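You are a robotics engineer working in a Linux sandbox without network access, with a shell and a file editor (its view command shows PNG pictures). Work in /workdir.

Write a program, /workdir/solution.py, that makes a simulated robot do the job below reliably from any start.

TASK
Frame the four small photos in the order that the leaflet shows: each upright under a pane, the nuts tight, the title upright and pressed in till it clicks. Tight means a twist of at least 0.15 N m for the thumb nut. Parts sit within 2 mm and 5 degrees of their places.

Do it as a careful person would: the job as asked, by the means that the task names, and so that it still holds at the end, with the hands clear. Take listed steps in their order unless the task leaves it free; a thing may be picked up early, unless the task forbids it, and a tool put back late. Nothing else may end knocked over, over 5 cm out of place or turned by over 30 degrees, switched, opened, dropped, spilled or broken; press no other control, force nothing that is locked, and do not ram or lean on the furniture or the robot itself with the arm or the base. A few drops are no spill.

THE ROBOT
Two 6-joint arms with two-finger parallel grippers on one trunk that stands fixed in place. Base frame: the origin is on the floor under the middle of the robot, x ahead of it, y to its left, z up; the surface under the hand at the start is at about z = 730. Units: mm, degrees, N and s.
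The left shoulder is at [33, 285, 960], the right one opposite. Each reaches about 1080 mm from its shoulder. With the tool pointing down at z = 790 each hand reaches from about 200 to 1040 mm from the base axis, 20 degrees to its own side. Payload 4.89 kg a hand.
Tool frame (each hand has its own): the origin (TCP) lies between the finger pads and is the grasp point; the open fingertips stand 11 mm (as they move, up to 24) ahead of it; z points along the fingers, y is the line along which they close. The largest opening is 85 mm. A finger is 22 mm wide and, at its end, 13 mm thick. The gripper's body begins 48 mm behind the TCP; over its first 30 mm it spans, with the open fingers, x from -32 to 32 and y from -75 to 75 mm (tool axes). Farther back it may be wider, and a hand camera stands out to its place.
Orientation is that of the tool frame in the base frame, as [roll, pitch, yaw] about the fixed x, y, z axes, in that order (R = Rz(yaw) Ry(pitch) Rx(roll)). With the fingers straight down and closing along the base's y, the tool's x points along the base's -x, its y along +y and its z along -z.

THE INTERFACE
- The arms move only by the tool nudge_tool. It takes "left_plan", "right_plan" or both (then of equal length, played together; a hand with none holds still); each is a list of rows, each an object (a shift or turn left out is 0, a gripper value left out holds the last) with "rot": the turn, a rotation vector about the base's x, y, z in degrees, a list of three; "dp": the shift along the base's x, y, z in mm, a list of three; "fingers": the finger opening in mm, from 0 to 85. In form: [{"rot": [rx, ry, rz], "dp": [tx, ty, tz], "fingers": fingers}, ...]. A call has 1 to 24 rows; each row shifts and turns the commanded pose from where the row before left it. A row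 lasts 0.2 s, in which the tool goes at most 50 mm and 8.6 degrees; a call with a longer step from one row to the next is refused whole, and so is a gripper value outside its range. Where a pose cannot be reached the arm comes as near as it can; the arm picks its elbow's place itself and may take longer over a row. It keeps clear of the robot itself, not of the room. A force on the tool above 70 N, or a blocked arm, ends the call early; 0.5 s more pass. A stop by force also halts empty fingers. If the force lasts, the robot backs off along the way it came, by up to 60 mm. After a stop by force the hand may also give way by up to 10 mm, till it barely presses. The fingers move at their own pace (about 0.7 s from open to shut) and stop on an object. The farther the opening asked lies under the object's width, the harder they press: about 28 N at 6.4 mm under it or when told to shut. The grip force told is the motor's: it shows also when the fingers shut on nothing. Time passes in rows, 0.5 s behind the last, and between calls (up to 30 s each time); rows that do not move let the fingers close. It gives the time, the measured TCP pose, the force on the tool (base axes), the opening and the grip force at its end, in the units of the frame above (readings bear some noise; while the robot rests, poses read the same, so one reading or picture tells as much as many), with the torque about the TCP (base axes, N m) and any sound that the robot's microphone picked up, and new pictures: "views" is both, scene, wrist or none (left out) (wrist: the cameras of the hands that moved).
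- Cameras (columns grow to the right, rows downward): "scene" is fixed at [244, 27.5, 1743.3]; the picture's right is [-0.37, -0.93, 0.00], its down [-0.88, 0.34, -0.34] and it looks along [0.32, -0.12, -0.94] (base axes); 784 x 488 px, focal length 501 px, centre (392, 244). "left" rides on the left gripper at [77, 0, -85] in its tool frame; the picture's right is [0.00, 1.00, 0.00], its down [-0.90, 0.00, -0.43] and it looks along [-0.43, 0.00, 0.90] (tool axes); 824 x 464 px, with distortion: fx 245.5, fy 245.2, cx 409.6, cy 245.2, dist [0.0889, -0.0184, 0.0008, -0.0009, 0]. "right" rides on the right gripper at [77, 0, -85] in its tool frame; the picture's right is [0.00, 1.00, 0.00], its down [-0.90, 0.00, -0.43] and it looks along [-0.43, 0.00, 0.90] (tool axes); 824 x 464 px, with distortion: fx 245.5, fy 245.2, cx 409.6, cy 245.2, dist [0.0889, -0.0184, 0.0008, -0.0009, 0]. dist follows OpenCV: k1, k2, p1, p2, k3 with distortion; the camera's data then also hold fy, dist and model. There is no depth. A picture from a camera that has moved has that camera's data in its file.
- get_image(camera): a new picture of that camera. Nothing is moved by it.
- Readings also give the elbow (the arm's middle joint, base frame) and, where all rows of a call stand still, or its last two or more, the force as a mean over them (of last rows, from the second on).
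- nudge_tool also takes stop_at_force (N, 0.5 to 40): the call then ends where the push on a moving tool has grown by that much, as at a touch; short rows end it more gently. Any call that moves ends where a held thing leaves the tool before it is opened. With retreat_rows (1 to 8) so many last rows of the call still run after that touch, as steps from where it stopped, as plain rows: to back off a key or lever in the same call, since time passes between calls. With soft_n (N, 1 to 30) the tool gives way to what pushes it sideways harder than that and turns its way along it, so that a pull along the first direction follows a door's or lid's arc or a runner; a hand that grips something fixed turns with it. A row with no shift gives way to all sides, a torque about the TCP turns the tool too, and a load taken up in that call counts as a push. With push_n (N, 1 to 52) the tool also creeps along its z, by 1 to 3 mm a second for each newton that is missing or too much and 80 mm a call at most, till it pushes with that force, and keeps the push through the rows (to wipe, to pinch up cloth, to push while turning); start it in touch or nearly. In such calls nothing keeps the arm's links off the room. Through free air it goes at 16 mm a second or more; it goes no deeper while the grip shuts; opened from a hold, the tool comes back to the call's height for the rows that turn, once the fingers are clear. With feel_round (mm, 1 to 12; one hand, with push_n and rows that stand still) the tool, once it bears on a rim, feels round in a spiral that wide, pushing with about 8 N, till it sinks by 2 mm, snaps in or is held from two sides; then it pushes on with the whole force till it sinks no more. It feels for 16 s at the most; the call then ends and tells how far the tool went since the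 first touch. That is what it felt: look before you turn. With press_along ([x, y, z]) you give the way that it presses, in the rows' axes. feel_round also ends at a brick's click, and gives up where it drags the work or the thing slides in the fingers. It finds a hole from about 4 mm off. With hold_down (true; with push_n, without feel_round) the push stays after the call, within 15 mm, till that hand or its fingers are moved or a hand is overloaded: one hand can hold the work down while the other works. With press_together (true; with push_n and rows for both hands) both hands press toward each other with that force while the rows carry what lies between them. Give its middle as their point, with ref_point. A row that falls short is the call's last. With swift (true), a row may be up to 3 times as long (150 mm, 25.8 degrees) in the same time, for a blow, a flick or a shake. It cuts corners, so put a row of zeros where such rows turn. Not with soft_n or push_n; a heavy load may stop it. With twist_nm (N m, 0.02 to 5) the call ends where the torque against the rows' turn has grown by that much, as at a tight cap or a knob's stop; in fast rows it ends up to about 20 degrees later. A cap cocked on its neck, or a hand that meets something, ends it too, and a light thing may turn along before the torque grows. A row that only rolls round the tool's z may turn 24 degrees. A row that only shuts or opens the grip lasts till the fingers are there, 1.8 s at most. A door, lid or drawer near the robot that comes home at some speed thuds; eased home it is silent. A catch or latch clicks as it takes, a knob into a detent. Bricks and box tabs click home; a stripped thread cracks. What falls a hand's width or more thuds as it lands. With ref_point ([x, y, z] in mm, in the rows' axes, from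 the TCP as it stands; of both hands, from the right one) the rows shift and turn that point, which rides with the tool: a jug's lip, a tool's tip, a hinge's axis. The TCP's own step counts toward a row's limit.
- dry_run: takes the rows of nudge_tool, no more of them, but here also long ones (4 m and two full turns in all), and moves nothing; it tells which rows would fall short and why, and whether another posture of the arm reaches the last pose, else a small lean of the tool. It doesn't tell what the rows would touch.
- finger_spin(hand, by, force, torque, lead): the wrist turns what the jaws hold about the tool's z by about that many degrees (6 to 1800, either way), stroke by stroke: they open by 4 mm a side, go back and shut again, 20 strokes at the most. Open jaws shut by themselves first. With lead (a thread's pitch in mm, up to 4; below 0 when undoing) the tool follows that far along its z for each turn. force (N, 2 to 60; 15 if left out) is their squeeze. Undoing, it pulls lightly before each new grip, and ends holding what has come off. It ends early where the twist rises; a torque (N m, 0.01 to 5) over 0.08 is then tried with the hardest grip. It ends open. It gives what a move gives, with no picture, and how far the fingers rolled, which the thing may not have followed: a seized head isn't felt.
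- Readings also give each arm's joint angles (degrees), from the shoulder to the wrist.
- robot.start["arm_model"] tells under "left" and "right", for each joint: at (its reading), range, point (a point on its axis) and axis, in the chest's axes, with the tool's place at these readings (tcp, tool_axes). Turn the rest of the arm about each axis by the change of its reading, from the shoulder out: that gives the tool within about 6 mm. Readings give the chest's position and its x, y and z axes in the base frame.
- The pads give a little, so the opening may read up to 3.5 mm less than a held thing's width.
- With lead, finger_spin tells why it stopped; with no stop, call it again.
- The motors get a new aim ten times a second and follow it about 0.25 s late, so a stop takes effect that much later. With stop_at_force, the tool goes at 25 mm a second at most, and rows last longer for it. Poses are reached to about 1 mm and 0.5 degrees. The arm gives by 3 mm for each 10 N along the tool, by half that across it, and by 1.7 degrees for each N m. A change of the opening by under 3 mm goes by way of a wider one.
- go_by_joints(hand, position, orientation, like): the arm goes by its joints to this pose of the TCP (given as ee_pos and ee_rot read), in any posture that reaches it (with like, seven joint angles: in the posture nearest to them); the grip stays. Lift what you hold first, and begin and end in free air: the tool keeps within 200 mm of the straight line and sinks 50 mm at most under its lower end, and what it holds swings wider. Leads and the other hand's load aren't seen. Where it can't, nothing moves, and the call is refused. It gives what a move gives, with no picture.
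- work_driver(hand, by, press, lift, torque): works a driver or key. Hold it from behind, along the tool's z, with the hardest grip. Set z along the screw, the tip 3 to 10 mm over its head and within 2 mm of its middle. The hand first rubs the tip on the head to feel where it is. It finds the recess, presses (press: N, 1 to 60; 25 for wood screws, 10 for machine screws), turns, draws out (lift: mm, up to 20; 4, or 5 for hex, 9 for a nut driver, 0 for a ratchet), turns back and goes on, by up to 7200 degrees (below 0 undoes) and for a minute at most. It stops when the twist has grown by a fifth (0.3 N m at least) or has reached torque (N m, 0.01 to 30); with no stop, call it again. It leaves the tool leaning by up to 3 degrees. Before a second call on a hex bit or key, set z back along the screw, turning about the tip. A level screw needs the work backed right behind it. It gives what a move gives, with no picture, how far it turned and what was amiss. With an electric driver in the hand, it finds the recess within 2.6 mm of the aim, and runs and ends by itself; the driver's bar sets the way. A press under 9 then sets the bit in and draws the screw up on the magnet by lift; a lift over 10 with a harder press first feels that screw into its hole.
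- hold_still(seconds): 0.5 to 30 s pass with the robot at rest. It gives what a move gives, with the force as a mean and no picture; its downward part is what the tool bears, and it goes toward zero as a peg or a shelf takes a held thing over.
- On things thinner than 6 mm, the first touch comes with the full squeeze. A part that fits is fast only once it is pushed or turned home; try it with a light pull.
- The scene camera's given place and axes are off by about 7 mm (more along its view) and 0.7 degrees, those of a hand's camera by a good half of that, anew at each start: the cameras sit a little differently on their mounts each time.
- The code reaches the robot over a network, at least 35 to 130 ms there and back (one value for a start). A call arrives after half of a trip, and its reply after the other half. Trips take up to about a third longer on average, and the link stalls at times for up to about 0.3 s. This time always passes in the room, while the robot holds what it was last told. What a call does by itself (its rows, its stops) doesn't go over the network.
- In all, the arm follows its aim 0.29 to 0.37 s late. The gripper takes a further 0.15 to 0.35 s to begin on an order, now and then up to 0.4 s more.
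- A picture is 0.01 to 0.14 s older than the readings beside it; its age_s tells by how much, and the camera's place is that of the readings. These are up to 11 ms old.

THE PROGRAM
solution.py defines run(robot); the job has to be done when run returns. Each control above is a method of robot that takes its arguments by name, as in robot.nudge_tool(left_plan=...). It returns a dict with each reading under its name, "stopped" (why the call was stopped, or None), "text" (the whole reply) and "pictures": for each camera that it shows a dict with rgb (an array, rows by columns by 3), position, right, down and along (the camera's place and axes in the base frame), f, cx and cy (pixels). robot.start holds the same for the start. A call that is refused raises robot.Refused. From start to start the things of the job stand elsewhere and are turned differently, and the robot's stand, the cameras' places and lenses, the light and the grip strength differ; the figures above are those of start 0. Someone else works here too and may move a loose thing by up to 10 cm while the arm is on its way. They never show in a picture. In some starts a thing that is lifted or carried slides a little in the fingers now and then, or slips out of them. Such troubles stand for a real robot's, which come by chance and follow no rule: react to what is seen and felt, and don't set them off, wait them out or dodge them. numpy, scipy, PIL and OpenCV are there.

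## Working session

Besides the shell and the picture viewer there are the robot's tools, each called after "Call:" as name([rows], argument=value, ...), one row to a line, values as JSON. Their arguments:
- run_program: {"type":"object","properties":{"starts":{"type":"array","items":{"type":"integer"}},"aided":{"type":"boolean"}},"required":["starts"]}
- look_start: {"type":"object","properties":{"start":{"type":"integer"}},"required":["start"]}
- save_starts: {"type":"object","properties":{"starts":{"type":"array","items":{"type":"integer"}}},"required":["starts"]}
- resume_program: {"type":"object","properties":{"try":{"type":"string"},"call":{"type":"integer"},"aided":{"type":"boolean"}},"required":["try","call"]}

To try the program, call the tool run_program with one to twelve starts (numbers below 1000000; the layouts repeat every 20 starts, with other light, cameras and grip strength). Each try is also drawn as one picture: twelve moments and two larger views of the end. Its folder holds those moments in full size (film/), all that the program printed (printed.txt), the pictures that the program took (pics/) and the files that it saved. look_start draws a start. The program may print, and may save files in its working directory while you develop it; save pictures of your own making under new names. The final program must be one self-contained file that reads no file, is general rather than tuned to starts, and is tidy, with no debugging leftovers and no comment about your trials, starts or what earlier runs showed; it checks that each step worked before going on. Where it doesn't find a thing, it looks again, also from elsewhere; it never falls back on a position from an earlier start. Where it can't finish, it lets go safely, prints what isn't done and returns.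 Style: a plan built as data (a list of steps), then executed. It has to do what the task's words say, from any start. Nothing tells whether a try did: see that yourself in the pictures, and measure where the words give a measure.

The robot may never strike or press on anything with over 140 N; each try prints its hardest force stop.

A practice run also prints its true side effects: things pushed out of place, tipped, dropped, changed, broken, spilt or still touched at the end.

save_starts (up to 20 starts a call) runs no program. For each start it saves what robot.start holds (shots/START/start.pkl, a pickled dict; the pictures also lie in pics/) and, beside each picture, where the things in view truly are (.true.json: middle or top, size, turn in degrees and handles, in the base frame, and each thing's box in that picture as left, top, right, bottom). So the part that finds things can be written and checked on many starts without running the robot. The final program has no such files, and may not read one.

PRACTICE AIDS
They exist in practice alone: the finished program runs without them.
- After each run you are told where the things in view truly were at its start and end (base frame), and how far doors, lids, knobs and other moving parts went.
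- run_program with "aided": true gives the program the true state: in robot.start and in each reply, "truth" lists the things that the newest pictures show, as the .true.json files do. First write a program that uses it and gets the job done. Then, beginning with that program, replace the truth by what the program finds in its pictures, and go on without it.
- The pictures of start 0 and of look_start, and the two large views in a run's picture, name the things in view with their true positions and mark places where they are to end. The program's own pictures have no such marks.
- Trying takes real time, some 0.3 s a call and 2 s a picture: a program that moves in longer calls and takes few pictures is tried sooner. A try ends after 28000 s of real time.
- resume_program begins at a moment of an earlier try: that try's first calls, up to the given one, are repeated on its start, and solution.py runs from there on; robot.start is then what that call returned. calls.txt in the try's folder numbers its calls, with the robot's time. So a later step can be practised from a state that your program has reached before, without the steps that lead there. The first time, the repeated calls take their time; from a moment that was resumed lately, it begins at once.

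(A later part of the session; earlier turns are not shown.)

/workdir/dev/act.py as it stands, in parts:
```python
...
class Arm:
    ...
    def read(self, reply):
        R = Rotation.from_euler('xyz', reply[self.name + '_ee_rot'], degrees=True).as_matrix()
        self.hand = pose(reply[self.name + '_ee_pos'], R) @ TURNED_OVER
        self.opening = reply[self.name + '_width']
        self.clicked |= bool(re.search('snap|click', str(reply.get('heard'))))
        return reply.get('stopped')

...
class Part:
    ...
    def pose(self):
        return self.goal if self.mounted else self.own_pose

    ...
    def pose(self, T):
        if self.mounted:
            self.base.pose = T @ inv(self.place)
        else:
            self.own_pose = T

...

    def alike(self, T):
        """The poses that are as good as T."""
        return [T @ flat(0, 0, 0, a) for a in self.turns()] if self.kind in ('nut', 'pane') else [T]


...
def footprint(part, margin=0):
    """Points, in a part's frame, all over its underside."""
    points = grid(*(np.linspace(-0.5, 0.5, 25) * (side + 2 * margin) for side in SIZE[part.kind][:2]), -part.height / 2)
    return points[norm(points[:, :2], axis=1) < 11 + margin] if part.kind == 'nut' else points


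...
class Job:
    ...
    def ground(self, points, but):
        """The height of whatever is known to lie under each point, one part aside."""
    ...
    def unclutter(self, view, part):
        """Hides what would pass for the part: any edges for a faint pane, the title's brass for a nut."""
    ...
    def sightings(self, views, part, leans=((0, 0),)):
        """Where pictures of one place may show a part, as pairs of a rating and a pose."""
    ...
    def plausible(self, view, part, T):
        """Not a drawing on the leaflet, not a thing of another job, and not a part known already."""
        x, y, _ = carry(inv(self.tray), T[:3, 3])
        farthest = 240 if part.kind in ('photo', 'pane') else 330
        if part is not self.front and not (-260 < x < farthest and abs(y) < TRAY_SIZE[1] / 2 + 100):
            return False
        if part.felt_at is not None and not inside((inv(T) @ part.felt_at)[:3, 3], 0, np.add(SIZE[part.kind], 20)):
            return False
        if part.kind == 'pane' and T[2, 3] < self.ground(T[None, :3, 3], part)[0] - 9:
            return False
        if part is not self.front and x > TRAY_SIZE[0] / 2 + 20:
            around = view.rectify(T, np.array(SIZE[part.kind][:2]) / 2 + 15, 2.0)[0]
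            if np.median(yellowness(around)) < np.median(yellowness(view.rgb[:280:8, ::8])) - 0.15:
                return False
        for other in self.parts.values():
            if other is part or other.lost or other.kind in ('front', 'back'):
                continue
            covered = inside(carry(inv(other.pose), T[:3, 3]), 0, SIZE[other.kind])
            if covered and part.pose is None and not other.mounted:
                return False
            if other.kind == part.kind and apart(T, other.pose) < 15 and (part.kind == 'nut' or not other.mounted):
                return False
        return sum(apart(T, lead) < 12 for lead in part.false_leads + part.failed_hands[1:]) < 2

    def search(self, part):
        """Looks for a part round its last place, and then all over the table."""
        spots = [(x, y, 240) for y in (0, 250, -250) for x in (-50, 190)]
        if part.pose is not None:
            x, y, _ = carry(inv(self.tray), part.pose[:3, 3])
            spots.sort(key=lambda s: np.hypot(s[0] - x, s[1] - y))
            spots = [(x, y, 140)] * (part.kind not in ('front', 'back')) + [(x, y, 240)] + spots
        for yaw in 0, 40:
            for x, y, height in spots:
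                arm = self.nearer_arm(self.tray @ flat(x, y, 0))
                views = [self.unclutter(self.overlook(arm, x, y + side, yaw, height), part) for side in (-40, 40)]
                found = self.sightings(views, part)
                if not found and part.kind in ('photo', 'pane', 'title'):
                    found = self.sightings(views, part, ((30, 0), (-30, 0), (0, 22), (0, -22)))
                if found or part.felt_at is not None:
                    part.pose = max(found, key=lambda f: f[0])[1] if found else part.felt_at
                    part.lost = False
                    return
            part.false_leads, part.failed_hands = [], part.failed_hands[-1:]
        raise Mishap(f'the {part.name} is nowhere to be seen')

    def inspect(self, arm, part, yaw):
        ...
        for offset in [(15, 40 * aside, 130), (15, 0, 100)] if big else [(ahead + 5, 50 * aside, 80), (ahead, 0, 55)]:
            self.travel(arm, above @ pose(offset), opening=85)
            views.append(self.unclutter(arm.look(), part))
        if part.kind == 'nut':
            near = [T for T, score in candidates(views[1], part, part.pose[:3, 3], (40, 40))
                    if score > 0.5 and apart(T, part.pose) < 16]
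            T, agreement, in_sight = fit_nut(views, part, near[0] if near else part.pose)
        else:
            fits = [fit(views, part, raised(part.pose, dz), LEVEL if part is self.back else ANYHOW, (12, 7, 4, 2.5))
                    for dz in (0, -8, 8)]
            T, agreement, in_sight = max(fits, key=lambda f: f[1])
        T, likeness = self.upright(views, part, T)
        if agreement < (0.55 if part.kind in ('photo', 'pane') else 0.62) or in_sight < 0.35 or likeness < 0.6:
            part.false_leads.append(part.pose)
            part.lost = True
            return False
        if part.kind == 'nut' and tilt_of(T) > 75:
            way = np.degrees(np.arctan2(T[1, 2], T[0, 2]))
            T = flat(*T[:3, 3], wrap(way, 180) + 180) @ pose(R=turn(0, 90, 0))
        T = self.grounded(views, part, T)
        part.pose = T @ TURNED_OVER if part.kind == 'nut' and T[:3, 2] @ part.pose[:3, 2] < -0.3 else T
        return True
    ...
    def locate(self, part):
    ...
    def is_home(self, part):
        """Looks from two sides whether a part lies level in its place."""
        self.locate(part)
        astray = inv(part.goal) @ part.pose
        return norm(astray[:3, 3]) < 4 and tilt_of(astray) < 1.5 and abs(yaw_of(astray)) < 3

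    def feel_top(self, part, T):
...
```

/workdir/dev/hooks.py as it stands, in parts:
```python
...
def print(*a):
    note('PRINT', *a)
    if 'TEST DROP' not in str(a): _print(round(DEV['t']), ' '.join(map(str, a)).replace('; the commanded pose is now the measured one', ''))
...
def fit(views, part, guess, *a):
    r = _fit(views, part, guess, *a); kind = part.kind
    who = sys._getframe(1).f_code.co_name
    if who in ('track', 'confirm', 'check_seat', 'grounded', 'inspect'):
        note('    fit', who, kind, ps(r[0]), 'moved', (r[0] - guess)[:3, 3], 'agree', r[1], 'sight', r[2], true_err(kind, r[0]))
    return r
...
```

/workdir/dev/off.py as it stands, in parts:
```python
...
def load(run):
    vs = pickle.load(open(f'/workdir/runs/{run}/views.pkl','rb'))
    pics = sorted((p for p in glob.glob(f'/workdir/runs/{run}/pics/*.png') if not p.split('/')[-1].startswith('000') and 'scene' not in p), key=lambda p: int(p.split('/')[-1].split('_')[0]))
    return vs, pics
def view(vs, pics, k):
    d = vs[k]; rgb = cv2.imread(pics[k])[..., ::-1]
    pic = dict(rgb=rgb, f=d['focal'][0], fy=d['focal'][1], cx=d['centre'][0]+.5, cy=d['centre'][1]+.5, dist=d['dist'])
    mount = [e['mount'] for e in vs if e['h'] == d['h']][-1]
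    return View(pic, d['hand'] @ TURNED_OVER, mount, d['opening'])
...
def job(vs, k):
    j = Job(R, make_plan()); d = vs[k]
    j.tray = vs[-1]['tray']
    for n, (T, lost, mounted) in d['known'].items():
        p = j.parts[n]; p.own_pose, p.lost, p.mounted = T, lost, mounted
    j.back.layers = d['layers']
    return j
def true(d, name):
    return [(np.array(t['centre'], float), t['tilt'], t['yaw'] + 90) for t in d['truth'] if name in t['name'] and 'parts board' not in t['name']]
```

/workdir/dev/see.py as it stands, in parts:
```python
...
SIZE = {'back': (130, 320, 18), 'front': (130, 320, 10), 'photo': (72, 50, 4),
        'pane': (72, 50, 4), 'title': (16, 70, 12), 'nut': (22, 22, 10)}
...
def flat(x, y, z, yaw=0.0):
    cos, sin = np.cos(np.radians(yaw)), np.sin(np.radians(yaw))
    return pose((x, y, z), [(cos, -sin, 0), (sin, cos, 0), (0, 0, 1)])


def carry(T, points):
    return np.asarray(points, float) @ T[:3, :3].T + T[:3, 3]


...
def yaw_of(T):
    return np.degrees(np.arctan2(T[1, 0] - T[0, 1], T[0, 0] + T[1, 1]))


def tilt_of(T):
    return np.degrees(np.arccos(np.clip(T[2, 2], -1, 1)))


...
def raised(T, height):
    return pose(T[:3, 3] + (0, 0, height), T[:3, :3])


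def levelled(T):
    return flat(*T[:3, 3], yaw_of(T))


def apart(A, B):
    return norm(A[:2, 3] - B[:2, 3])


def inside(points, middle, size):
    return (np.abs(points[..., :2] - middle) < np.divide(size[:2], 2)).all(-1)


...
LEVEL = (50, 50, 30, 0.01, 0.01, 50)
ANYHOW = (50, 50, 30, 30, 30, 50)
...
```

```bash
cd /workdir; for r in 232 234 235; do echo == $r; grep 'search pane\|inspect pane .* \(True\|False\)\|PRINT\|took pane\|STEP\| felt' runs/030_start$r/notes.txt | awk '/STEP pane 1/{f=1} /STEP front/{f=0} f' | cut -c1-150; done | head -230
```

```text
== 232
 273.6 STEP pane 1
 278.2   inspect pane 1 right True [ 624.  -255.   750.6] y3.4 t0.0
 293.5   took pane 1 right held [ -0.2   0.  -18.5] y0.0 t0.3 direct True cost 18.56
 301.9 PRINT pane 1: TEST DROP
 323.7   felt 760.7 at [713.4  91.1 756.6] y0.1 t0.0
 333.0   felt 760.6 at [731.4 100.1 756.6] y0.1 t0.0
 382.0   felt 760.7 at [735.2 101.4 756.6] y-0.9 t0.0
 385.0   search pane 1 [721.4 125.5 758.9] y2.8 t0.6 err [ 0.4 -0.5 -0.1] yaw 0.8 truetilt 0
 391.6   inspect pane 1 left True [721.7 125.7 758.6] y2.8 t0.0
 404.8   took pane 1 left held [ -0.1   0.  -18.4] y0.0 t0.2 direct True cost 18.58
 444.4   felt 756.2 at [717.4  93.  756.6] y-0.9 t0.0
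 454.7   felt 756.2 at [735.5 101.7 756.6] y-0.9 t0.0
 464.5   felt 756.3 at [699.3  84.3 756.6] y-0.9 t0.0
 464.5 STEP pane 2
 473.7   inspect pane 2 right True [ 514.3 -350.4  750.6] y-2.7 t0.0
 482.4   took pane 2 right held [  0.4   0.  -18.7] y0.0 t0.4 direct True cost 18.57
 491.2 PRINT pane 2: TEST DROP
 514.0   felt 758.8 at [717.8  18.7 756.6] y-0.7 t0.0
 522.7   felt 759.8 at [735.9  27.5 756.6] y-0.7 t0.0
 576.8   felt 759.7 at [739.   31.  756.6] y-1.6 t0.0
 579.7   search pane 2 [757.1  26.3 754. ] y1.8 t15.1 err [36.1  0.3 -3. ] yaw 3.8 truetilt 5
 593.5   inspect pane 2 left False [757.1  26.3 754. ] y1.8 t15.1
 598.7   search pane 2 [720.8  26.1 756.6] y179.0 t9.7 err [-0.2  0.1 -0.4] yaw -179.0 truetilt 5
 609.6   inspect pane 2 left False [720.8  26.1 756.6] y179.0 t9.7
 613.2   search pane 2 [756.7  25.6 755.6] y1.6 t15.8 err [35.7 -0.4 -1.4] yaw 3.6 truetilt 5
 625.7   inspect pane 2 left False [756.7  25.6 755.6] y1.6 t15.8
 631.0   search pane 2 [721.1  25.9 756.5] y178.7 t9.6 err [ 0.1 -0.1 -0.5] yaw -179.3 truetilt 5
 643.2   inspect pane 2 left True [720.8  27.6 753. ] y178.6 t10.4
 687.9 PRINT drew out pane 2 [720.8  51.6 753. ] y178.6 t10.4
 687.9 PRINT pane 2: the pane 2 was hemmed in and had to be slid aside
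 716.7   felt 757.2 at [720.9  22.3 756.6] y-1.6 t0.0
 725.7   felt 758.7 at [739.2  30.8 756.6] y-1.6 t0.0
 779.0   felt 759.9 at [742.2  32.  756.6] y-2.3 t0.0
 782.1   search pane 2 [700.9   3.5 751.6] y90.0 t29.8 err [-25.1 -58.5  -7.4] yaw 91.0 truetilt 0
 793.5   inspect pane 2 left True [707.    3.5 748.6] y91.9 t30.6
 838.6 PRINT drew out pane 2 [707.   37.5 748.6] y91.9 t30.6
 838.6 PRINT pane 2: the pane 2 was hemmed in and had to be slid aside
 869.3   felt 752.3 at [723.9  27.9 756.6] y-2.4 t0.0
 878.9   felt 760.5 at [726.9  99.9 760.6] y-2.4 t0.0
 882.0   search pane 2 [726.9  99.9 758.6] y-2.4 t0.0 err [-0.1 -0.1  3.6] yaw -0.4 truetilt 0
 882.0   inspect pane 2 left True [726.9  99.9 758.6] y-2.4 t0.0
 908.2 PRINT pane 2: the pane 2 is not in the fingers
 939.9   felt 760.3 at [727.1  99.9 760.6] y-2.4 t0.0
 943.2   search pane 2 [727.1  99.9 758.6] y-2.4 t0.0 err [ 0.1 -0.1  3.6] yaw -0.4 truetilt 0
 943.2   inspect pane 2 left True [727.1  99.9 758.6] y-2.4 t0.0
 969.9 PRINT pane 2: the pane 2 is not in the fingers
1001.5   felt 760.4 at [726.9  99.9 760.6] y-2.4 t0.0
1004.7   search pane 2 [727.7  90.2 759. ] y175.6 t3.9 err [ 0.7 -0.8 -0. ] yaw -179.4 truetilt 1
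1011.8   inspect pane 2 left True [727.4  90.8 758.6] y175.9 t0.0
1020.4   took pane 2 left held [ -0.2   0.  -19.3] y-180.0 t0.0 direct True cost 30.59
1043.4   felt 756.2 at [724.3  28.  756.6] y-2.4 t0.0
1053.2   felt 756.4 at [742.7  36.3 756.6] y-2.4 t0.0
1063.1   felt 756.2 at [705.9  19.8 756.6] y-2.4 t0.0
1063.1 STEP pane 3
1072.6   inspect pane 3 right True [ 624.2 -350.   750.6] y1.4 t0.0
1081.2   took pane 3 right held [ -0.3   0.  -18.9] y0.0 t0.2 direct True cost 18.64
1089.9 PRINT pane 3: TEST DROP
1103.4   felt 760.9 at [721.  -44.  756.6] y-2.4 t0.0
1112.7   felt 760.8 at [739.4 -35.7 756.6] y-2.4 t0.0
1150.8   felt 757.6 at [738.5 -35.8 756.6] y-2.5 t0.0
1160.3   felt 760.1 at [701.8 -52.2 756.6] y-2.5 t0.0
1163.4   search pane 3 [712.  -43.4 759.2] y-2.5 t2.0 err [-1.  -0.4  2.2] yaw -0.5 truetilt 4
1169.9   inspect pane 3 right False [712.  -43.4 759.2] y-2.5 t2.0
1173.3   search pane 3 [699.6 -31.3 749.7] y89.4 t25.9 err [-13.4  11.7  -7.3] yaw 91.4 truetilt 4
1186.4   inspect pane 3 right True [699.6 -34.3 744.4] y83.5 t30.1
1229.5 PRINT drew out pane 3 [699.6 -50.3 744.4] y83.5 t30.1
1229.5 PRINT pane 3: the pane 3 was hemmed in and had to be slid aside
1242.7   felt 758.6 at [720.  -44.1 756.6] y-2.6 t0.0
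1252.1   felt 757.6 at [738.4 -35.9 756.6] y-2.6 t0.0
1261.3   felt 760.2 at [701.7 -52.3 756.6] y-2.6 t0.0
1299.5   felt 757.9 at [736.8 -36.8 756.6] y-3.0 t0.0
1308.9   felt 760.2 at [699.9 -52.9 756.6] y-3.0 t0.0
1312.1   search pane 3 [718.4 -44.8 754.6] y-3.0 t0.0 err [ 3.4  0.2 -2.4] yaw 0.0 truetilt 4
1312.1   inspect pane 3 right True [718.4 -44.8 754.6] y-3.0 t0.0
1328.6   took pane 3 right held [  0.6   0.  -19. ] y0.0 t0.3 direct True cost 43.03
1346.2   inspect pane 3 right True [535.4 -15.3 760.6] y0.4 t0.0
1354.3   took pane 3 right held [  0.1   0.  -18.9] y0.0 t0.2 direct True cost 18.6
1394.1   felt 756.1 at [718.5 -45.2 756.6] y-3.0 t0.0
1404.5   felt 756.2 at [737.  -37.2 756.6] y-3.0 t0.0
1415.0   felt 756.5 at [700.1 -53.3 756.6] y-3.0 t0.0
1415.0 STEP pane 4
1419.3   inspect pane 4 right True [ 514.2 -255.4  750.6] y-0.7 t0.0
1430.0   took pane 4 right held [ -0.3   0.  -18.2] y0.0 t0.2 direct True cost 18.62
1460.1   inspect pane 4 right True [535.2 -87.7 760.6] y0.3 t0.0
1472.8   took pane 4 right held [  0.6   0.  -18.3] y0.0 t0.3 direct True cost 18.6
1480.7 PRINT pane 4: TEST DROP
1496.0   felt 760.1 at [ 716.2 -120.   756.6] y-3.0 t0.0
1505.2   felt 760.5 at [ 734.7 -112.   756.6] y-3.0 t0.0
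1538.9   felt 760.7 at [ 738.2 -110.2  756.6] y-2.2 t0.0
1542.0   search pane 4 [ 719.9 -118.5  754.6] y-2.2 t0.0 err [-15.1 -30.5  -4.4] yaw -2.2 truetilt 0
1542.0   inspect pane 4 right True [ 719.9 -118.5  754.6] y-2.2 t0.0
1557.1 PRINT pane 4: the fingers met something beside the pane 4
1571.9   felt 758.4 at [ 720.  -118.7  756.6] y-2.2 t0.0
1581.3   felt 760.8 at [ 738.4 -110.4  756.6] y-2.2 t0.0
1610.2   felt 760.7 at [ 738.4 -110.   756.6] y-2.1 t0.0
1613.3   search pane 4 [ 720.  -118.4  754.6] y-2.1 t0.0 err [-18.  -35.4  -4.4] yaw -1.1 truetilt 0
1613.3   inspect pane 4 right True [ 720.  -118.4  754.6] y-2.1 t0.0
1627.1 PRINT pane 4: the fingers met something beside the pane 4
1643.6   felt 752.2 at [ 719.9 -118.4  756.6] y-2.1 t0.0
1647.7   inspect pane 4 right False [ 720.  -118.4  754.6] y-2.1 t0.0
1660.9   search pane 4 [703.   15.2 749.4] y88.3 t30.1 err [-23.  -10.8  -5.6] yaw 90.3 truetilt 0
1674.9   inspect pane 4 left False [703.   15.2 749.4] y88.3 t30.1
1678.4   search pane 4 [704.3  18.  749. ] y87.4 t24.4 err [-21.7  -8.   -6. ] yaw 89.4 truetilt 0
1693.7   inspect pane 4 left False [704.3  18.  749. ] y87.4 t24.4
1697.4   search pane 4 [729.4  12.1 753.2] y87.2 t6.3 err [  3.4 -13.9  -1.8] yaw 89.2 truetilt 0
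1708.4   inspect pane 4 left False [729.4  12.1 753.2] y87.2 t6.3
1750.3   search pane 4 [732.2  20.3 750.8] y87.5 t4.2 err [ 6.2 -5.7 -4.2] yaw 89.5 truetilt 0
1768.4   inspect pane 4 left False [732.2  20.3 750.8] y87.5 t4.2
1771.7   search pane 4 [737.8 -82.4 759.1] y-1.5 t3.7 err [-0.2 -0.4  0.1] yaw -0.5 truetilt 0
1778.3   inspect pane 4 left True [737.2 -82.3 760.3] y-1.3 t5.4
1792.0 PRINT pane 4: the pane 4 is not in the fingers
1817.1   felt 760.5 at [722.8 -46.6 760.6] y-2.1 t0.0
1820.3   search pane 4 [722.8 -46.6 758.6] y-2.1 t0.0 err [-0.2  0.4  3.6] yaw 0.9 truetilt 0
1820.3   inspect pane 4 right True [722.8 -46.6 758.6] y-2.1 t0.0
1845.4 PRINT pane 4: the pane 4 is not in the fingers
1862.6   felt 760.6 at [722.5 -46.3 760.6] y-2.1 t0.0
1865.7   search pane 4 [722.5 -46.3 758.6] y-2.1 t0.0 err [-0.5  0.7  3.6] yaw 0.9 truetilt 0
1865.7   inspect pane 4 right True [722.5 -46.3 758.6] y-2.1 t0.0
1890.1 PRINT pane 4: the pane 4 is not in the fingers
1906.9   felt 760.6 at [722.7 -46.5 760.6] y-2.1 t0.0
1910.3   search pane 4 [739.7 -58.4 759.2] y177.0 t4.3 err [-0.3 -0.4  0.2] yaw -180.0 truetilt 0
1922.6   inspect pane 4 right True [739.8 -58.6 758.6] y177.1 t0.0
1933.1   took pane 4 right held [  0.7   0.  -19.4] y-180.0 t0.0 direct True cost 30.44
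1937.4 PRINT pane 4: stopped in row 3 (right hand): the held thing left the tool; the commanded pose is now the measured one
1952.9   felt 756.3 at [ 720.2 -118.6  756.6] y-2.1 t0.0
1963.2   felt 756.4 at [ 738.5 -110.2  756.6] y-2.1 t0.0
1973.3   felt 756.3 at [ 701.9 -126.9  756.6] y-2.1 t0.0
== 234
 257.2 STEP pane 1
 262.1   inspect pane 1 right True [ 618.3 -257.3  750.7] y2.4 t0.0
 271.0   took pane 1 right held [ -0.7   0.  -18.3] y0.0 t0.2 direct True cost 18.53
 279.4 PRINT pane 1: TEST DROP
 302.3   felt 759.2 at [712.8  89.4 756.7] y-0.9 t0.0
 312.6   felt 758.5 at [731.   98.1 756.7] y-0.9 t0.0
 366.4   felt 758.3 at [720.1 104.8 756.7] y1.4 t0.0
 375.6   felt 760.7 at [684.6  86.  756.7] y1.4 t0.0
 378.7   search pane 1 [679.8 112.5 759.7] y0.2 t8.3 err [-0.2 -0.5 -0.3] yaw 0.2 truetilt 7
 390.4   inspect pane 1 left True [680.  112.8 759.2] y0.3 t8.1
 404.4   took pane 1 left held [ -0.1   0.  -19.7] y0.0 t0.1 direct True cost 70.97
 425.6   felt 756.4 at [701.7  95.9 756.7] y1.4 t0.0
 435.1   felt 756.1 at [719.5 105.3 756.7] y1.4 t0.0
 445.5   felt 756.4 at [684.   86.4 756.7] y1.4 t0.0
 445.5 STEP pane 2
 454.8   inspect pane 2 right True [ 506.7 -350.9  750.7] y176.4 t0.0
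 463.3   took pane 2 right held [ -0.4   0.  -18.2] y-180.0 t0.0 direct True cost 18.72
 472.3 PRINT pane 2: TEST DROP
 494.8   felt 760.5 at [703.2  23.5 756.7] y1.6 t0.0
 503.8   felt 759.7 at [721.   33.  756.7] y1.6 t0.0
 558.6   felt 752.3 at [720.9  32.9 756.7] y1.6 t0.0
 561.6   search pane 2 [671.   37.7 759.3] y4.7 t2.3 err [ 0.  -0.3  0.3] yaw -0.3 truetilt 0
 568.1   inspect pane 2 left True [670.9  37.7 758.7] y4.6 t0.0
 576.8   took pane 2 left held [ -0.9   0.  -19.4] y0.0 t0.1 direct True cost 30.54
 598.6   felt 756.3 at [703.3  23.5 756.7] y1.6 t0.0
 608.8   felt 756.2 at [721.   33.  756.7] y1.6 t0.0
 619.5   felt 756.3 at [685.5  14.  756.7] y1.6 t0.0
 619.5 STEP pane 3
 629.4   inspect pane 3 right True [ 616.5 -352.4  750.7] y0.5 t0.0
 638.1   took pane 3 right held [ -0.8   0.  -18.8] y0.0 t0.1 direct True cost 18.44
 646.7 PRINT pane 3: TEST DROP
 660.7   felt 760.4 at [705.3 -48.6 756.7] y1.6 t0.0
 669.9   felt 760.5 at [723.  -39.1 756.7] y1.6 t0.0
 707.5   felt 759.8 at [723.  -39.1 756.7] y1.6 t0.0
 710.7   search pane 3 [696.3 -42.9 757.6] y2.0 t9.0 err [-8.7 -0.9  0.6] yaw -0.0 truetilt 6
 723.7   inspect pane 3 right True [704.6 -41.8 754.8] y1.6 t10.7
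 769.0 PRINT drew out pane 3 [704.6 -17.8 754.8] y1.6 t10.7
 769.0 PRINT pane 3: the pane 3 was hemmed in and had to be slid aside
 782.0   felt 758.5 at [705.3 -48.8 756.7] y1.6 t0.0
 791.0   felt 758.4 at [723.1 -39.3 756.7] y1.6 t0.0
 802.4   felt 752.3 at [687.6 -58.3 756.7] y1.6 t0.0
 843.6   felt 755.9 at [723.6 -38.1 756.7] y1.6 t0.0
 855.2   felt 752.2 at [688.1 -57.1 756.7] y1.6 t0.0
 858.4   search pane 3 [705.8 -47.6 754.7] y1.6 t0.0 err [  0.8 -41.6  -4.3] yaw 0.6 truetilt 0
 858.4   inspect pane 3 right True [705.8 -47.6 754.7] y1.6 t0.0
 873.4 PRINT pane 3: the fingers met something beside the pane 3
 889.4   felt 752.2 at [706.  -47.6 756.7] y1.6 t0.0
 894.0   inspect pane 3 right False [705.8 -47.6 754.7] y1.6 t0.0
 897.4   search pane 3 [ 858.2 -113.9  752.5] y78.7 t19.6 err [ 153.2 -107.9   -6.5] yaw 77.7 truetilt 0
 905.8   inspect pane 3 right False [ 858.2 -113.9  752.5] y78.7 t19.6
 919.5   search pane 3 [772.9  -9.  749.1] y85.0 t27.8 err [67.9 -3.  -9.9] yaw 84.0 truetilt 0
 934.2   inspect pane 3 right False [772.9  -9.  749.1] y85.0 t27.8
 950.8   search pane 3 [680.9   3.4 749.9] y93.1 t27.4 err [-24.1   9.4  -9.1] yaw 92.1 truetilt 0
 968.2   inspect pane 3 left False [680.9   3.4 749.9] y93.1 t27.4
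 971.7   search pane 3 [683.5 -19.  751.7] y87.5 t24.9 err [-21.5 -13.   -7.3] yaw 86.5 truetilt 0
 992.6   inspect pane 3 right False [683.5 -19.  751.7] y87.5 t24.9
 996.0   search pane 3 [ 692.2 -116.2  748.3] y91.4 t13.8 err [ -12.8 -110.2  -10.7] yaw 90.4 truetilt 0
1004.7   inspect pane 3 right False [ 692.2 -116.2  748.3] y91.4 t13.8
1004.7 PRINT pane 3: the pane 3 could not be taken up
1020.2   felt 752.5 at [ 708.  -119.6  756.7] y1.6 t0.0
1031.3   felt 752.4 at [705.9 -47.6 756.7] y1.6 t0.0
1034.5   search pane 3 [ 692.3 -103.7  749.7] y91.4 t16.0 err [-12.7 -97.7  -9.3] yaw 90.4 truetilt 0
1047.1   inspect pane 3 right False [ 692.3 -103.7  749.7] y91.4 t16.0
1050.5   search pane 3 [ 692.1 -103.2  749.9] y90.5 t14.3 err [-12.9 -97.2  -9.1] yaw 89.5 truetilt 0
1063.2   inspect pane 3 right True [ 689.7 -108.5  755.9] y89.4 t11.9
1108.1 PRINT drew out pane 3 [689.7 -84.5 755.9] y89.4 t11.9
1108.1 PRINT pane 3: the pane 3 was hemmed in and had to be slid aside
1146.5   felt 752.4 at [707.6 -97.7 756.7] y1.1 t0.0
1157.8   felt 752.5 at [706.2 -25.7 756.7] y1.1 t0.0
1161.3   search pane 3 [705.6  14.7 759.3] y0.4 t1.5 err [-0.4 -1.3  0.3] yaw -0.6 truetilt 0
1167.5   inspect pane 3 right True [705.9  15.1 758.7] y0.8 t0.0
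1176.0   took pane 3 right held [  0.1   0.  -19.3] y0.0 t0.2 direct True cost 30.07
1197.7   felt 756.4 at [706.4 -26.  756.7] y1.1 t0.0
1207.9   felt 756.3 at [724.2 -16.6 756.7] y1.1 t0.0
1218.8   felt 756.2 at [688.5 -35.3 756.7] y1.1 t0.0
1218.8 STEP pane 4
1223.4   inspect pane 4 right True [ 508.2 -255.6  750.7] y-1.7 t0.0
1234.4   took pane 4 right held [ -0.1   0.  -18.8] y0.0 t0.0 direct True cost 18.49
1257.1   felt 756.3 at [707.9 -98.5 756.7] y1.1 t0.0
1267.6   felt 756.3 at [725.7 -89.1 756.7] y1.1 t0.0
1278.3   felt 756.2 at [ 690.1 -107.8  756.7] y1.1 t0.0
== 235
 382.4 STEP pane 1
 386.8   inspect pane 1 right True [ 725.2 -289.9  750.7] y3.2 t0.0
 401.6   took pane 1 right held [  0.    0.  -18.6] y0.0 t0.2 direct True cost 18.5
 410.0 PRINT pane 1: TEST DROP
 433.7   felt 759.1 at [815.5  56.1 756.7] y-0.1 t0.0
 443.1   felt 757.2 at [833.5  65.1 756.7] y-0.1 t0.0
 452.3   felt 760.7 at [797.5  47.2 756.7] y-0.1 t0.0
 506.6   felt 757.4 at [828.4  66.1 756.7] y1.0 t0.0
 515.4   felt 760.7 at [792.7  47.5 756.7] y1.0 t0.0
 518.3   search pane 1 [788.1  63.1 758.7] y2.2 t5.6 err [-0.9  0.1 -0.3] yaw 0.2 truetilt 6
 528.5   inspect pane 1 left True [787.9  63.2 759.1] y2.4 t6.4
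 547.9   took pane 1 left held [ 12.2   0.  -18.9] y0.0 t5.1 direct False cost 138.66
 562.8   inspect pane 1 left True [638.4  22.  760.7] y-0.3 t0.0
 570.7   took pane 1 left held [ -1.3   0.  -19. ] y0.0 t0.1 direct True cost 18.34
 609.8   felt 756.4 at [810.6  56.8 756.7] y1.0 t0.0
 620.2   felt 756.5 at [828.4  66.2 756.7] y1.0 t0.0
 630.8   felt 756.3 at [792.7  47.5 756.7] y1.0 t0.0
 630.8 STEP pane 2
 640.4   inspect pane 2 right True [ 615.4 -385.   750.7] y-2.8 t0.0
```

```bash
cd /workdir; awk '$1>=882 && $1<=915' runs/030_start232/notes.txt | cut -c1-330; echo; awk '$1>=1778 && $1<=1795' runs/030_start232/notes.txt | cut -c1-330; grep -i 'force' runs/030_start232/*.txt | grep -v notes | grep -v calls | head
```

```text
 882.0       . 402 l nudge_ 4 [-0.5 80.2  0. ] [85]  -> [746.7 139.9 878.7] [ 179.8    0.2 -179.7] F [ 0.3  0.5 -0.1] w 85.2   
 882.0     look 86
 882.0   search pane 2 [726.9  99.9 758.6] y-2.4 t0.0 err [-0.1 -0.1  3.6] yaw -0.4 truetilt 0
 882.0   inspect pane 2 left True [726.9  99.9 758.6] y-2.4 t0.0
 892.4       . 404 l nudge_ 4 [-19.8 -40.1 -69. ] []  -> [726.8 100.1 808.9] [179.7   0.1 177.4] F [ 0.5  0.4 -0.2] w 85.2   
 894.2       . 405 l nudge_ 1 [0 0 0] [61.0]  -> [726.8 100.1 808.9] [179.7   0.1 177.4] F [ 0.3 -0.2  0.8] w 61.2   
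 895.9       . 406 l nudge_ 5 [  0.   -0.  -21.5] [] {'stop_at_force': 6} -> [726.8  99.9 787.8] [179.7   0.1 177.4] F [ 0.2 -0.4  0. ] w 61.2   
 897.9       . 407 l nudge_ 6 [  0.   0. -10.] [] {'stop_at_force': 5} -> [726.8  99.9 779.6] [179.9   0.1 177.3] F [-1.5  0.6  2.8] w 61.2   
 899.0       . 408 l nudge_ 2 [0. 0. 1.] []  -> [726.9  99.8 779.6] [179.9   0.1 177.3] F [-0.9  0.6  2.5] w 61.2   
 900.1       . 409 l nudge_ 2 [-0.   0.  -1.1] []  -> [726.9  99.8 779.5] [-180.     0.1  177.3] F [-0.7  0.3  4.2] w 61.6   
 901.3       . 410 l nudge_ 2 [-0.   0.   0.7] []  -> [726.9  99.8 779.6] [179.9   0.1 177.3] F [-0.1  0.6  3.4] w 61.3   
 902.4       . 411 l nudge_ 2 [-0.   0.  -1.1] []  -> [726.9  99.7 779.5] [-180.     0.1  177.3] F [-1.2  0.2  4. ] w 61.6   
 903.5       . 412 l nudge_ 2 [-0.   0.   0.7] []  -> [726.9  99.7 779.5] [-180.     0.1  177.3] F [-1.3  0.8  4.7] w 61.6   
 904.7       . 413 l nudge_ 2 [-0.   0.  -1.1] []  -> [727.   99.6 779.1] [-179.9    0.1  177.3] F [-1.5  0.4  6.3] w 61.6   
 905.8       . 414 l nudge_ 2 [-0.   0.1  0.8] []  -> [727.4 100.  779.2] [-180.     0.1  177.3] F [-1.2  1.1  4.1] w 61.6   
 907.0       . 415 l nudge_ 2 [-0.1 -0.  -1.1] []  -> [727.3  99.6 779.1] [-179.9    0.1  177.3] F [-1.9  0.8  6.5] w 61.6   
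 908.2       . 416 l nudge_ 1 [0 0 0] [40]  -> [727.6  98.  783.1] [-179.4    0.   177.2] F [-0.9  0.4  1.3] w 39.6 stopped in row 1 (left hand): the force on the tool passed its limit at 70 N (the readings are from after the stop); the commanded pose is now the measured one  
 908.2 PRINT pane 2: the pane 2 is not in the fingers
 909.3       . 417 l nudge_ 1 [0 0 0] [57]  -> [727.2  97.5 783. ] [-179.4    0.   177.2] F [ 1.3  0.2 -0.2] w 57.6   
 910.7       . 418 l nudge_ 3 [ 0.   0.  31.4] []  -> [727.2  97.6 814.7] [-179.4    0.   177.2] F [ 0.8 -0.5  0.7] w 57.6   
 912.2       . 419 l nudge_ 4 [ 0.   0.  89.4] []  -> [727.4  97.3 903.5] [-179.4    0.   177.2] F [-0.4  0.2 -0.7] w 57.6   

1778.3       . 859 l nudge_ 3 [ -6.3 -49.8 -25. ] [85]  -> [738.  -82.2 813.2] [-179.4   -0.1  177.8] F [ 0.  -0.7 -0.5] w 84.8   
1778.3     look 176
1778.3     fit inspect pane [737.3 -82.3 760.4] y-1.3 t5.6 moved [-0.5  0.2  1.3] agree 0.62 sight 0.61 err [-0.7 -0.3  1.4] yaw -0.3 truetilt 0
1778.3     fit inspect pane [737.2 -82.3 760.3] y-1.3 t5.4 moved [-0.5  0.2  9.2] agree 0.63 sight 0.63 err [-0.8 -0.3  1.3] yaw -0.3 truetilt 0
1778.3     fit inspect pane [737.3 -82.3 760.4] y-1.3 t5.5 moved [-0.5  0.2 -6.7] agree 0.62 sight 0.62 err [-0.7 -0.3  1.4] yaw -0.3 truetilt 0
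1778.3   inspect pane 4 left True [737.2 -82.3 760.3] y-1.3 t5.4
1783.6       . 861 l nudge_ 2 [-0.3 -1.6 -4.3] []  -> [737.7 -83.7 809. ] [175.6  -1.1 177.9] F [-0.4 -0.5 -0.6] w 84.8   
1784.9       . 862 l nudge_ 1 [0 0 0] [61.0]  -> [737.8 -83.8 808.9] [175.6  -1.1 177.9] F [ 0.5 -0.6  0.4] w 61.0   
1786.7       . 863 l nudge_ 5 [ -0.   -0.  -20.8] [] {'stop_at_force': 6} -> [737.9 -83.7 789.3] [175.6  -1.1 177.9] F [ 0.5 -0.4 -0.2] w 61.0   
1788.6       . 864 l nudge_ 6 [  0.   0. -10.] [] {'stop_at_force': 5} -> [737.9 -83.7 778.2] [175.6  -1.1 177.9] F [ 0.9 -0.6  0.4] w 61.0   
1789.7       . 865 l nudge_ 2 [0. 0. 1.] []  -> [738.7 -84.3 779.1] [175.6  -1.1 177.9] F [0.1 0.7 0.7] w 61.0   
1790.9       . 866 l nudge_ 2 [-0.2  0.1 -0.9] []  -> [737.9 -83.6 778.3] [175.6  -1.1 177.9] F [0.3 0.2 0.3] w 61.0   
1792.0       . 867 l nudge_ 1 [0 0 0] [40]  -> [738.2 -84.3 781.4] [175.4  -1.  178.5] F [-0.6  0.   4.2] w 39.9 stopped in row 1 (left hand): the force on the tool passed its limit at 70 N (the readings are from after the stop); the commanded pose is now the measured one  
1792.0 PRINT pane 4: the pane 4 is not in the fingers
1793.4       . 868 l nudge_ 1 [0 0 0] [57]  -> [738.1 -84.1 779.3] [175.4  -1.  178.5] F [ 0.4  0.4 -0.2] w 57.4   
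1794.7       . 869 l nudge_ 3 [ 0.  0. 31.] []  -> [737.6 -84.  810.5] [175.4  -1.  178.5] F [ 0.6 -0.4 -0.2] w 57.4   
```

```bash
cd /workdir/dev; python - <<'E'
s=open('act.py').read()
def rep(a,b):
    global s
    assert s.count(a)==1,(s.count(a),a)
    s=s.replace(a,b)
rep("""        if part.kind == 'pane' and T[2, 3] < self.ground(T[None, :3, 3], part)[0] - 9:
            return False
""","""        if part.kind == 'pane' and self.buried(part, T):
            return False
""")
rep("""    def search(self, part):
""","""    def buried(self, part, T):
        \"\"\"Whether a pose has a part deep under something, or much of it inside the back board.\"\"\"
        points = carry(T, footprint(part))
        depths = self.ground(points, part) - points[:, 2]
        on_back = not self.back.lost and inside(carry(inv(self.back.pose), points), 0, SIZE['back'])
        return depths[len(depths) // 2] > 11 or np.mean(on_back & (depths > 4)) > 0.3

    def search(self, part):
""")
rep("""            fits = [fit(views, part, raised(part.pose, dz), LEVEL if part is self.back else ANYHOW, (12, 7, 4, 2.5))
                    for dz in (0, -8, 8)]
""","""            fits = [fit(views, part, guess, LEVEL if part is self.back else ANYHOW, (12, 7, 4, 2.5))
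                    for guess in part.guesses()]
""")
rep("""        if agreement < (0.55 if part.kind in ('photo', 'pane') else 0.62) or in_sight < 0.35 or likeness < 0.6:
""","""        faint = agreement < (0.55 if part.kind in ('photo', 'pane') else 0.62) or in_sight < 0.35 or likeness < 0.6
        if faint or part.kind == 'pane' and self.buried(part, T):
""")
rep("""    def alike(self, T):
""","""    def guesses(self):
        \"\"\"Where the part may truly be: higher or lower than it seemed and, if it is the front,
        shifted by a window or turned round.\"\"\"
        poses = [self.pose]
        if self.kind == 'front' and not self.mounted:
            poses += [levelled(self.pose) @ flat(x, y, 0, a) for x, a in ((0, 0), (14, 180)) for y in (0, 72, -72)]
        return [raised(T, dz) for T in poses for dz in (0, -8, 8)]

    def alike(self, T):
""")
rep("""        \"\"\"Looks from two sides whether a part lies level in its place.\"\"\"
        self.locate(part)
        astray = inv(part.goal) @ part.pose
        return norm(astray[:3, 3]) < 4 and tilt_of(astray) < 1.5 and abs(yaw_of(astray)) < 3
""","""        \"\"\"Looks from two sides whether a part lies down in its place.\"\"\"
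        self.locate(part)
        astray = inv(part.goal) @ part.pose
        return apart(part.goal, part.pose) < 4 and astray[2, 3] < 1.5 and abs(yaw_of(astray)) < 3
""")
open('act.py','w').write(s)
E
cat > t_front.py <<'E'
from off import *
import time
vs,pics=load('030_start231')
for a,g in ((65,([813,1.6,774.7],179.1)),(73,([814.2,73.8,774.9],179.2)),(81,([800.4,-70.5,780.9],-1.1)),(56,([625.1,4.6,753.8],0.8))):
    j=job(vs,a); f=j.front; print(a, 'known', f.pose[:3,3], yaw_of(f.pose), tilt_of(f.pose))
    views=[view(vs,pics,a),view(vs,pics,a+1)]
    t=time.time()
    fits=[fit(views,f,g,ANYHOW,(12,7,4,2.5)) for g in f.guesses()]
    print(time.time()-t, [round(x[1],2) for x in fits]); T,ag,s=max(fits,key=lambda x:x[1]); print(T[:3,3],yaw_of(T),tilt_of(T),ag,s,true(vs[a],'front'))
E
python t_front.py
cat > t_pane.py <<'E'
from off import *
import re,sys
for run in sys.argv[1:]:
    vs,pics=load(run); L=open(f'/workdir/runs/{run}/notes.txt').read().split('\n')
    looks=[]
    for l in L:
        m=re.search(r'  look (\d+)',l)
        if m: looks.append(int(m[1]))
        m=re.search(r'search (pane \d) ',l)
        if m:
            k=looks[-1]; j=job(vs,k); p=j.parts[m[1]]
            views=[j.unclutter(view(vs,pics,i),p) for i in looks[-2:]]
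            f=j.sightings(views,p); lean=False
            if not f: f=j.sightings(views,p,((30,0),(-30,0),(0,22),(0,-22))); lean=True
            print(run,l[:7],l[16:].split('pane')[1][:110])
            if f:
                T=max(f,key=lambda x:x[0])[1]; tr=min(true(vs[k],'pane'),key=lambda t:norm(t[0]-T[:3,3]))
                print('      now',T[:3,3],round(yaw_of(T)),round(tilt_of(T)),'err',T[:3,3]-tr[0],lean,len(f))
            else: print('      now none')
E
python t_pane.py 030_start232 030_start234 030_start235 2>&1 | cut -c1-170
```

```text
65 known [813.    1.6 774.7] 179.08203564581473 13.85015858650762
2.145420551300049 [np.float64(0.59), np.float64(0.58), np.float64(0.58), np.float64(0.58), np.float64(0.59), np.float64(0.73), np.float64(0.48), np.float64(0.48), np.float64(0.48), np.float64(0.5), np.float64(0.49), np.float64(0.49), np.float64(0.97), np.float64(0.97), np.float64(0.97), np.float64(0.72), np.float64(0.72), np.float64(0.72), np.float64(0.7), np.float64(0.7), np.float64(0.7)]
[801.9   1.6 780.4] -1.1261520261594165 0.27212111812245426 0.9679988804370987 0.9844559585492227 [(array([802.,   2., 781.]), 0, -1.0)]
73 known [814.2  73.8 774.9] 179.1536290179389 14.473195910945881
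1.7037360668182373 [np.float64(0.48), np.float64(0.48), np.float64(0.48), np.float64(0.48), np.float64(0.48), np.float64(0.48), np.float64(0.58), np.float64(0.58), np.float64(0.65), np.float64(0.36), np.float64(0.33), np.float64(0.37), np.float64(0.72), np.float64(0.72), np.float64(0.72), np.float64(0.98), np.float64(0.98), np.float64(0.98), np.float64(0.51), np.float64(0.51), np.float64(0.51)]
[801.8   1.6 780.4] -1.0694596332470605 0.2929690415824122 0.978453426304911 0.9792746113989638 [(array([802.,   2., 781.]), 0, -1.0)]
81 known [800.4 -70.5 780.9] -1.1117922387191446 0.718954737619381
1.8594579696655273 [np.float64(0.73), np.float64(0.73), np.float64(0.73), np.float64(0.73), np.float64(0.73), np.float64(0.73), np.float64(0.98), np.float64(0.98), np.float64(0.98), np.float64(0.53), np.float64(0.53), np.float64(0.53), np.float64(0.5), np.float64(0.5), np.float64(0.57), np.float64(0.74), np.float64(0.59), np.float64(0.74), np.float64(0.4), np.float64(0.4), np.float64(0.42)]
[802.    1.4 780.6] -1.1498779137315245 0.31709272303323616 0.9756813914350433 0.9818652849740933 [(array([802.,   2., 781.]), 0, -1.0)]
56 known [625.1   4.6 753.8] 0.6925525135466503 0.0
1.8903255462646484 [np.float64(0.99), np.float64(0.99), np.float64(0.99), np.float64(0.99), np.float64(0.99), np.float64(0.99), np.float64(0.71), np.float64(0.71), np.float64(0.71), np.float64(0.71), np.float64(0.71), np.float64(0.71), np.float64(0.76), np.float64(0.64), np.float64(0.76), np.float64(0.53), np.float64(0.53), np.float64(0.41), np.float64(0.52), np.float64(0.53), np.float64(0.4)]
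[624.9   4.4 753.6] 0.764807279945039 0.1392104657078254 0.9878978074430403 0.9792746113989638 [(array([625.,   4., 754.]), 0, 1.0)]
030_start232  385.0   1 [721.4 125.5 758.9] y2.8 t0.6 err [ 0.4 -0.5 -0.1] yaw 0.8 truetilt 0
      now [721.4 125.5 758.9] 3 1 err [ 0.4 -0.5 -0.1] False 2
030_start232  579.7   2 [757.1  26.3 754. ] y1.8 t15.1 err [36.1  0.3 -3. ] yaw 3.8 truetilt 5
      now [757.1  26.3 754. ] 2 15 err [36.1  0.3 -3. ] False 1
030_start232  598.7   2 [720.8  26.1 756.6] y179.0 t9.7 err [-0.2  0.1 -0.4] yaw -179.0 truetilt 5
      now [720.8  26.1 756.6] 179 10 err [-0.2  0.1 -0.4] False 2
030_start232  613.2   2 [756.7  25.6 755.6] y1.6 t15.8 err [35.7 -0.4 -1.4] yaw 3.6 truetilt 5
      now [756.7  25.6 755.6] 2 16 err [35.7 -0.4 -1.4] False 3
030_start232  631.0   2 [721.1  25.9 756.5] y178.7 t9.6 err [ 0.1 -0.1 -0.5] yaw -179.3 truetilt 5
      now [721.1  25.9 756.5] 179 10 err [ 0.1 -0.1 -0.5] False 4
030_start232  782.1   2 [700.9   3.5 751.6] y90.0 t29.8 err [-25.1 -58.5  -7.4] yaw 91.0 truetilt 0
      now none
030_start232  882.0   2 [726.9  99.9 758.6] y-2.4 t0.0 err [-0.1 -0.1  3.6] yaw -0.4 truetilt 0
      now [763.7 346.4 747.5] 83 14 err [ 36.7 246.4  -7.5] False 1
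030_start232  943.2   2 [727.1  99.9 758.6] y-2.4 t0.0 err [ 0.1 -0.1  3.6] yaw -0.4 truetilt 0
      now [765.9 346.1 744.6] 86 10 err [ 38.9 246.1 -10.4] False 1
030_start232 1004.7   2 [727.7  90.2 759. ] y175.6 t3.9 err [ 0.7 -0.8 -0. ] yaw -179.4 truetilt 1
      now [727.7  90.2 759. ] 176 4 err [ 0.7 -0.8 -0. ] False 2
030_start232 1163.4   3 [712.  -43.4 759.2] y-2.5 t2.0 err [-1.  -0.4  2.2] yaw -0.5 truetilt 4
      now [712.  -43.4 759.2] -2 2 err [-1.  -0.4  2.2] False 2
030_start232 1173.3   3 [699.6 -31.3 749.7] y89.4 t25.9 err [-13.4  11.7  -7.3] yaw 91.4 truetilt 4
      now [712.4 -43.4 757.1] 178 3 err [-0.6 -0.4  0.1] False 1
030_start232 1312.1   3 [718.4 -44.8 754.6] y-3.0 t0.0 err [ 3.4  0.2 -2.4] yaw 0.0 truetilt 4
      now none
030_start232 1542.0   4 [ 719.9 -118.5  754.6] y-2.2 t0.0 err [-15.1 -30.5  -4.4] yaw -2.2 truetilt 0
      now none
030_start232 1613.3   4 [ 720.  -118.4  754.6] y-2.1 t0.0 err [-18.  -35.4  -4.4] yaw -1.1 truetilt 0
      now [729.3  28.7 756.6] 87 16 err [3.3 2.7 1.6] True 1
030_start232 1660.9   4 [703.   15.2 749.4] y88.3 t30.1 err [-23.  -10.8  -5.6] yaw 90.3 truetilt 0
      now none
030_start232 1678.4   4 [704.3  18.  749. ] y87.4 t24.4 err [-21.7  -8.   -6. ] yaw 89.4 truetilt 0
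      now none
030_start232 1697.4   4 [729.4  12.1 753.2] y87.2 t6.3 err [  3.4 -13.9  -1.8] yaw 89.2 truetilt 0
      now none
030_start232 1750.3   4 [732.2  20.3 750.8] y87.5 t4.2 err [ 6.2 -5.7 -4.2] yaw 89.5 truetilt 0
      now none
030_start232 1771.7   4 [737.8 -82.4 759.1] y-1.5 t3.7 err [-0.2 -0.4  0.1] yaw -0.5 truetilt 0
      now [737.8 -82.4 759.1] -2 4 err [-0.2 -0.4  0.1] False 1
030_start232 1820.3   4 [722.8 -46.6 758.6] y-2.1 t0.0 err [-0.2  0.4  3.6] yaw 0.9 truetilt 0
      now none
030_start232 1865.7   4 [722.5 -46.3 758.6] y-2.1 t0.0 err [-0.5  0.7  3.6] yaw 0.9 truetilt 0
      now [728.6  27.2 758.7] 87 23 err [2.6 1.2 3.7] True 1
030_start232 1910.3   4 [739.7 -58.4 759.2] y177.0 t4.3 err [-0.3 -0.4  0.2] yaw -180.0 truetilt 0
      now [739.7 -58.4 759.2] 177 4 err [-0.3 -0.4  0.2] False 1
030_start234  378.7   1 [679.8 112.5 759.7] y0.2 t8.3 err [-0.2 -0.5 -0.3] yaw 0.2 truetilt 7
      now [679.8 112.5 759.7] 0 8 err [-0.2 -0.5 -0.3] False 1
030_start234  561.6   2 [671.   37.7 759.3] y4.7 t2.3 err [ 0.  -0.3  0.3] yaw -0.3 truetilt 0
      now [671.   37.7 759.3] 5 2 err [ 0.  -0.3  0.3] False 1
030_start234  710.7   3 [696.3 -42.9 757.6] y2.0 t9.0 err [-8.7 -0.9  0.6] yaw -0.0 truetilt 6
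      now [696.3 -42.9 757.6] 2 9 err [-8.7 -0.9  0.6] False 2
030_start234  858.4   3 [705.8 -47.6 754.7] y1.6 t0.0 err [  0.8 -41.6  -4.3] yaw 0.6 truetilt 0
      now [ 857.9 -113.3  752.7] 79 19 err [ 152.9 -107.3   -6.3] False 1
030_start234  897.4   3 [ 858.2 -113.9  752.5] y78.7 t19.6 err [ 153.2 -107.9   -6.5] yaw 77.7 truetilt 0
      now [ 858.2 -113.9  752.5] 79 20 err [ 153.2 -107.9   -6.5] False 1
030_start234  919.5   3 [772.9  -9.  749.1] y85.0 t27.8 err [67.9 -3.  -9.9] yaw 84.0 truetilt 0
      now [772.9  -9.  749.1] 85 28 err [67.9 -3.  -9.9] True 2
030_start234  950.8   3 [680.9   3.4 749.9] y93.1 t27.4 err [-24.1   9.4  -9.1] yaw 92.1 truetilt 0
      now none
030_start234  971.7   3 [683.5 -19.  751.7] y87.5 t24.9 err [-21.5 -13.   -7.3] yaw 86.5 truetilt 0
      now none
030_start234  996.0   3 [ 692.2 -116.2  748.3] y91.4 t13.8 err [ -12.8 -110.2  -10.7] yaw 90.4 truetilt 0
      now none
030_start234 1034.5   3 [ 692.3 -103.7  749.7] y91.4 t16.0 err [-12.7 -97.7  -9.3] yaw 90.4 truetilt 0
      now [704.9  -7.  759.4] 1 1 err [-0.1 -1.   0.4] False 3
030_start234 1050.5   3 [ 692.1 -103.2  749.9] y90.5 t14.3 err [-12.9 -97.2  -9.1] yaw 89.5 truetilt 0
      now [705.   -6.8 759.2] 1 1 err [ 0.  -0.8  0.2] True 1
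030_start234 1161.3   3 [705.6  14.7 759.3] y0.4 t1.5 err [-0.4 -1.3  0.3] yaw -0.6 truetilt 0
      now [705.6  14.7 759.3] 0 2 err [-0.4 -1.3  0.3] False 3
030_start235  518.3   1 [788.1  63.1 758.7] y2.2 t5.6 err [-0.9  0.1 -0.3] yaw 0.2 truetilt 6
      now [788.1  63.1 758.7] 2 6 err [-0.9  0.1 -0.3] False 2
030_start235  807.2   3 [819.3 -81.7 754.7] y1.6 t0.0 err [  1.3 -38.7  -4.3] yaw -0.4 truetilt 0
      now none
030_start235  857.0   3 [794.7 -33.  751.8] y92.6 t43.1 err [-24.3  10.   -7.2] yaw 90.6 truetilt 0
      now [ 944.3 -141.4  746.5] 78 9 err [125.3 -98.4 -12.5] False 2
030_start235  867.4   3 [796.3 -33.3 751.7] y91.2 t24.6 err [-22.7   9.7  -7.3] yaw 89.2 truetilt 0
      now none
030_start235  883.1   3 [841.4 -21.1 751.3] y93.5 t25.8 err [ 24.4 -11.1  -3.7] yaw 91.5 truetilt 0
      now none
030_start235  905.4   3 [855.7  66.3 750.7] y0.3 t2.3 err [40.7  3.3 -4.3] yaw -1.7 truetilt 0
      now none
030_start235  932.7   3 [798.9  55.8 751.2] y90.5 t22.9 err [-16.1  -7.2  -3.8] yaw 88.5 truetilt 0
      now none
030_start235 1006.4   3 [800.5  50.4 749.6] y86.1 t13.4 err [-14.5 -11.6  -5.4] yaw 84.1 truetilt 0
      now none
030_start235 1065.4   3 [827.6 -20.  752.5] y92.5 t36.1 err [ 10.6 -10.   -2.5] yaw 90.5 truetilt 0
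      now none
030_start235 1082.8   3 [796.1 -55.2 753.9] y91.8 t28.8 err [-22.9 -11.2  -5.1] yaw 89.8 truetilt 0
      now none
030_start235 1173.9   3 [850.6 -45.1 758.4] y5.0 t1.8 err [ 0.6 -0.1 -0.6] yaw -0.0 truetilt 0
      now [850.6 -45.1 758.4] 5 2 err [ 0.6 -0.1 -0.6] False 3
```

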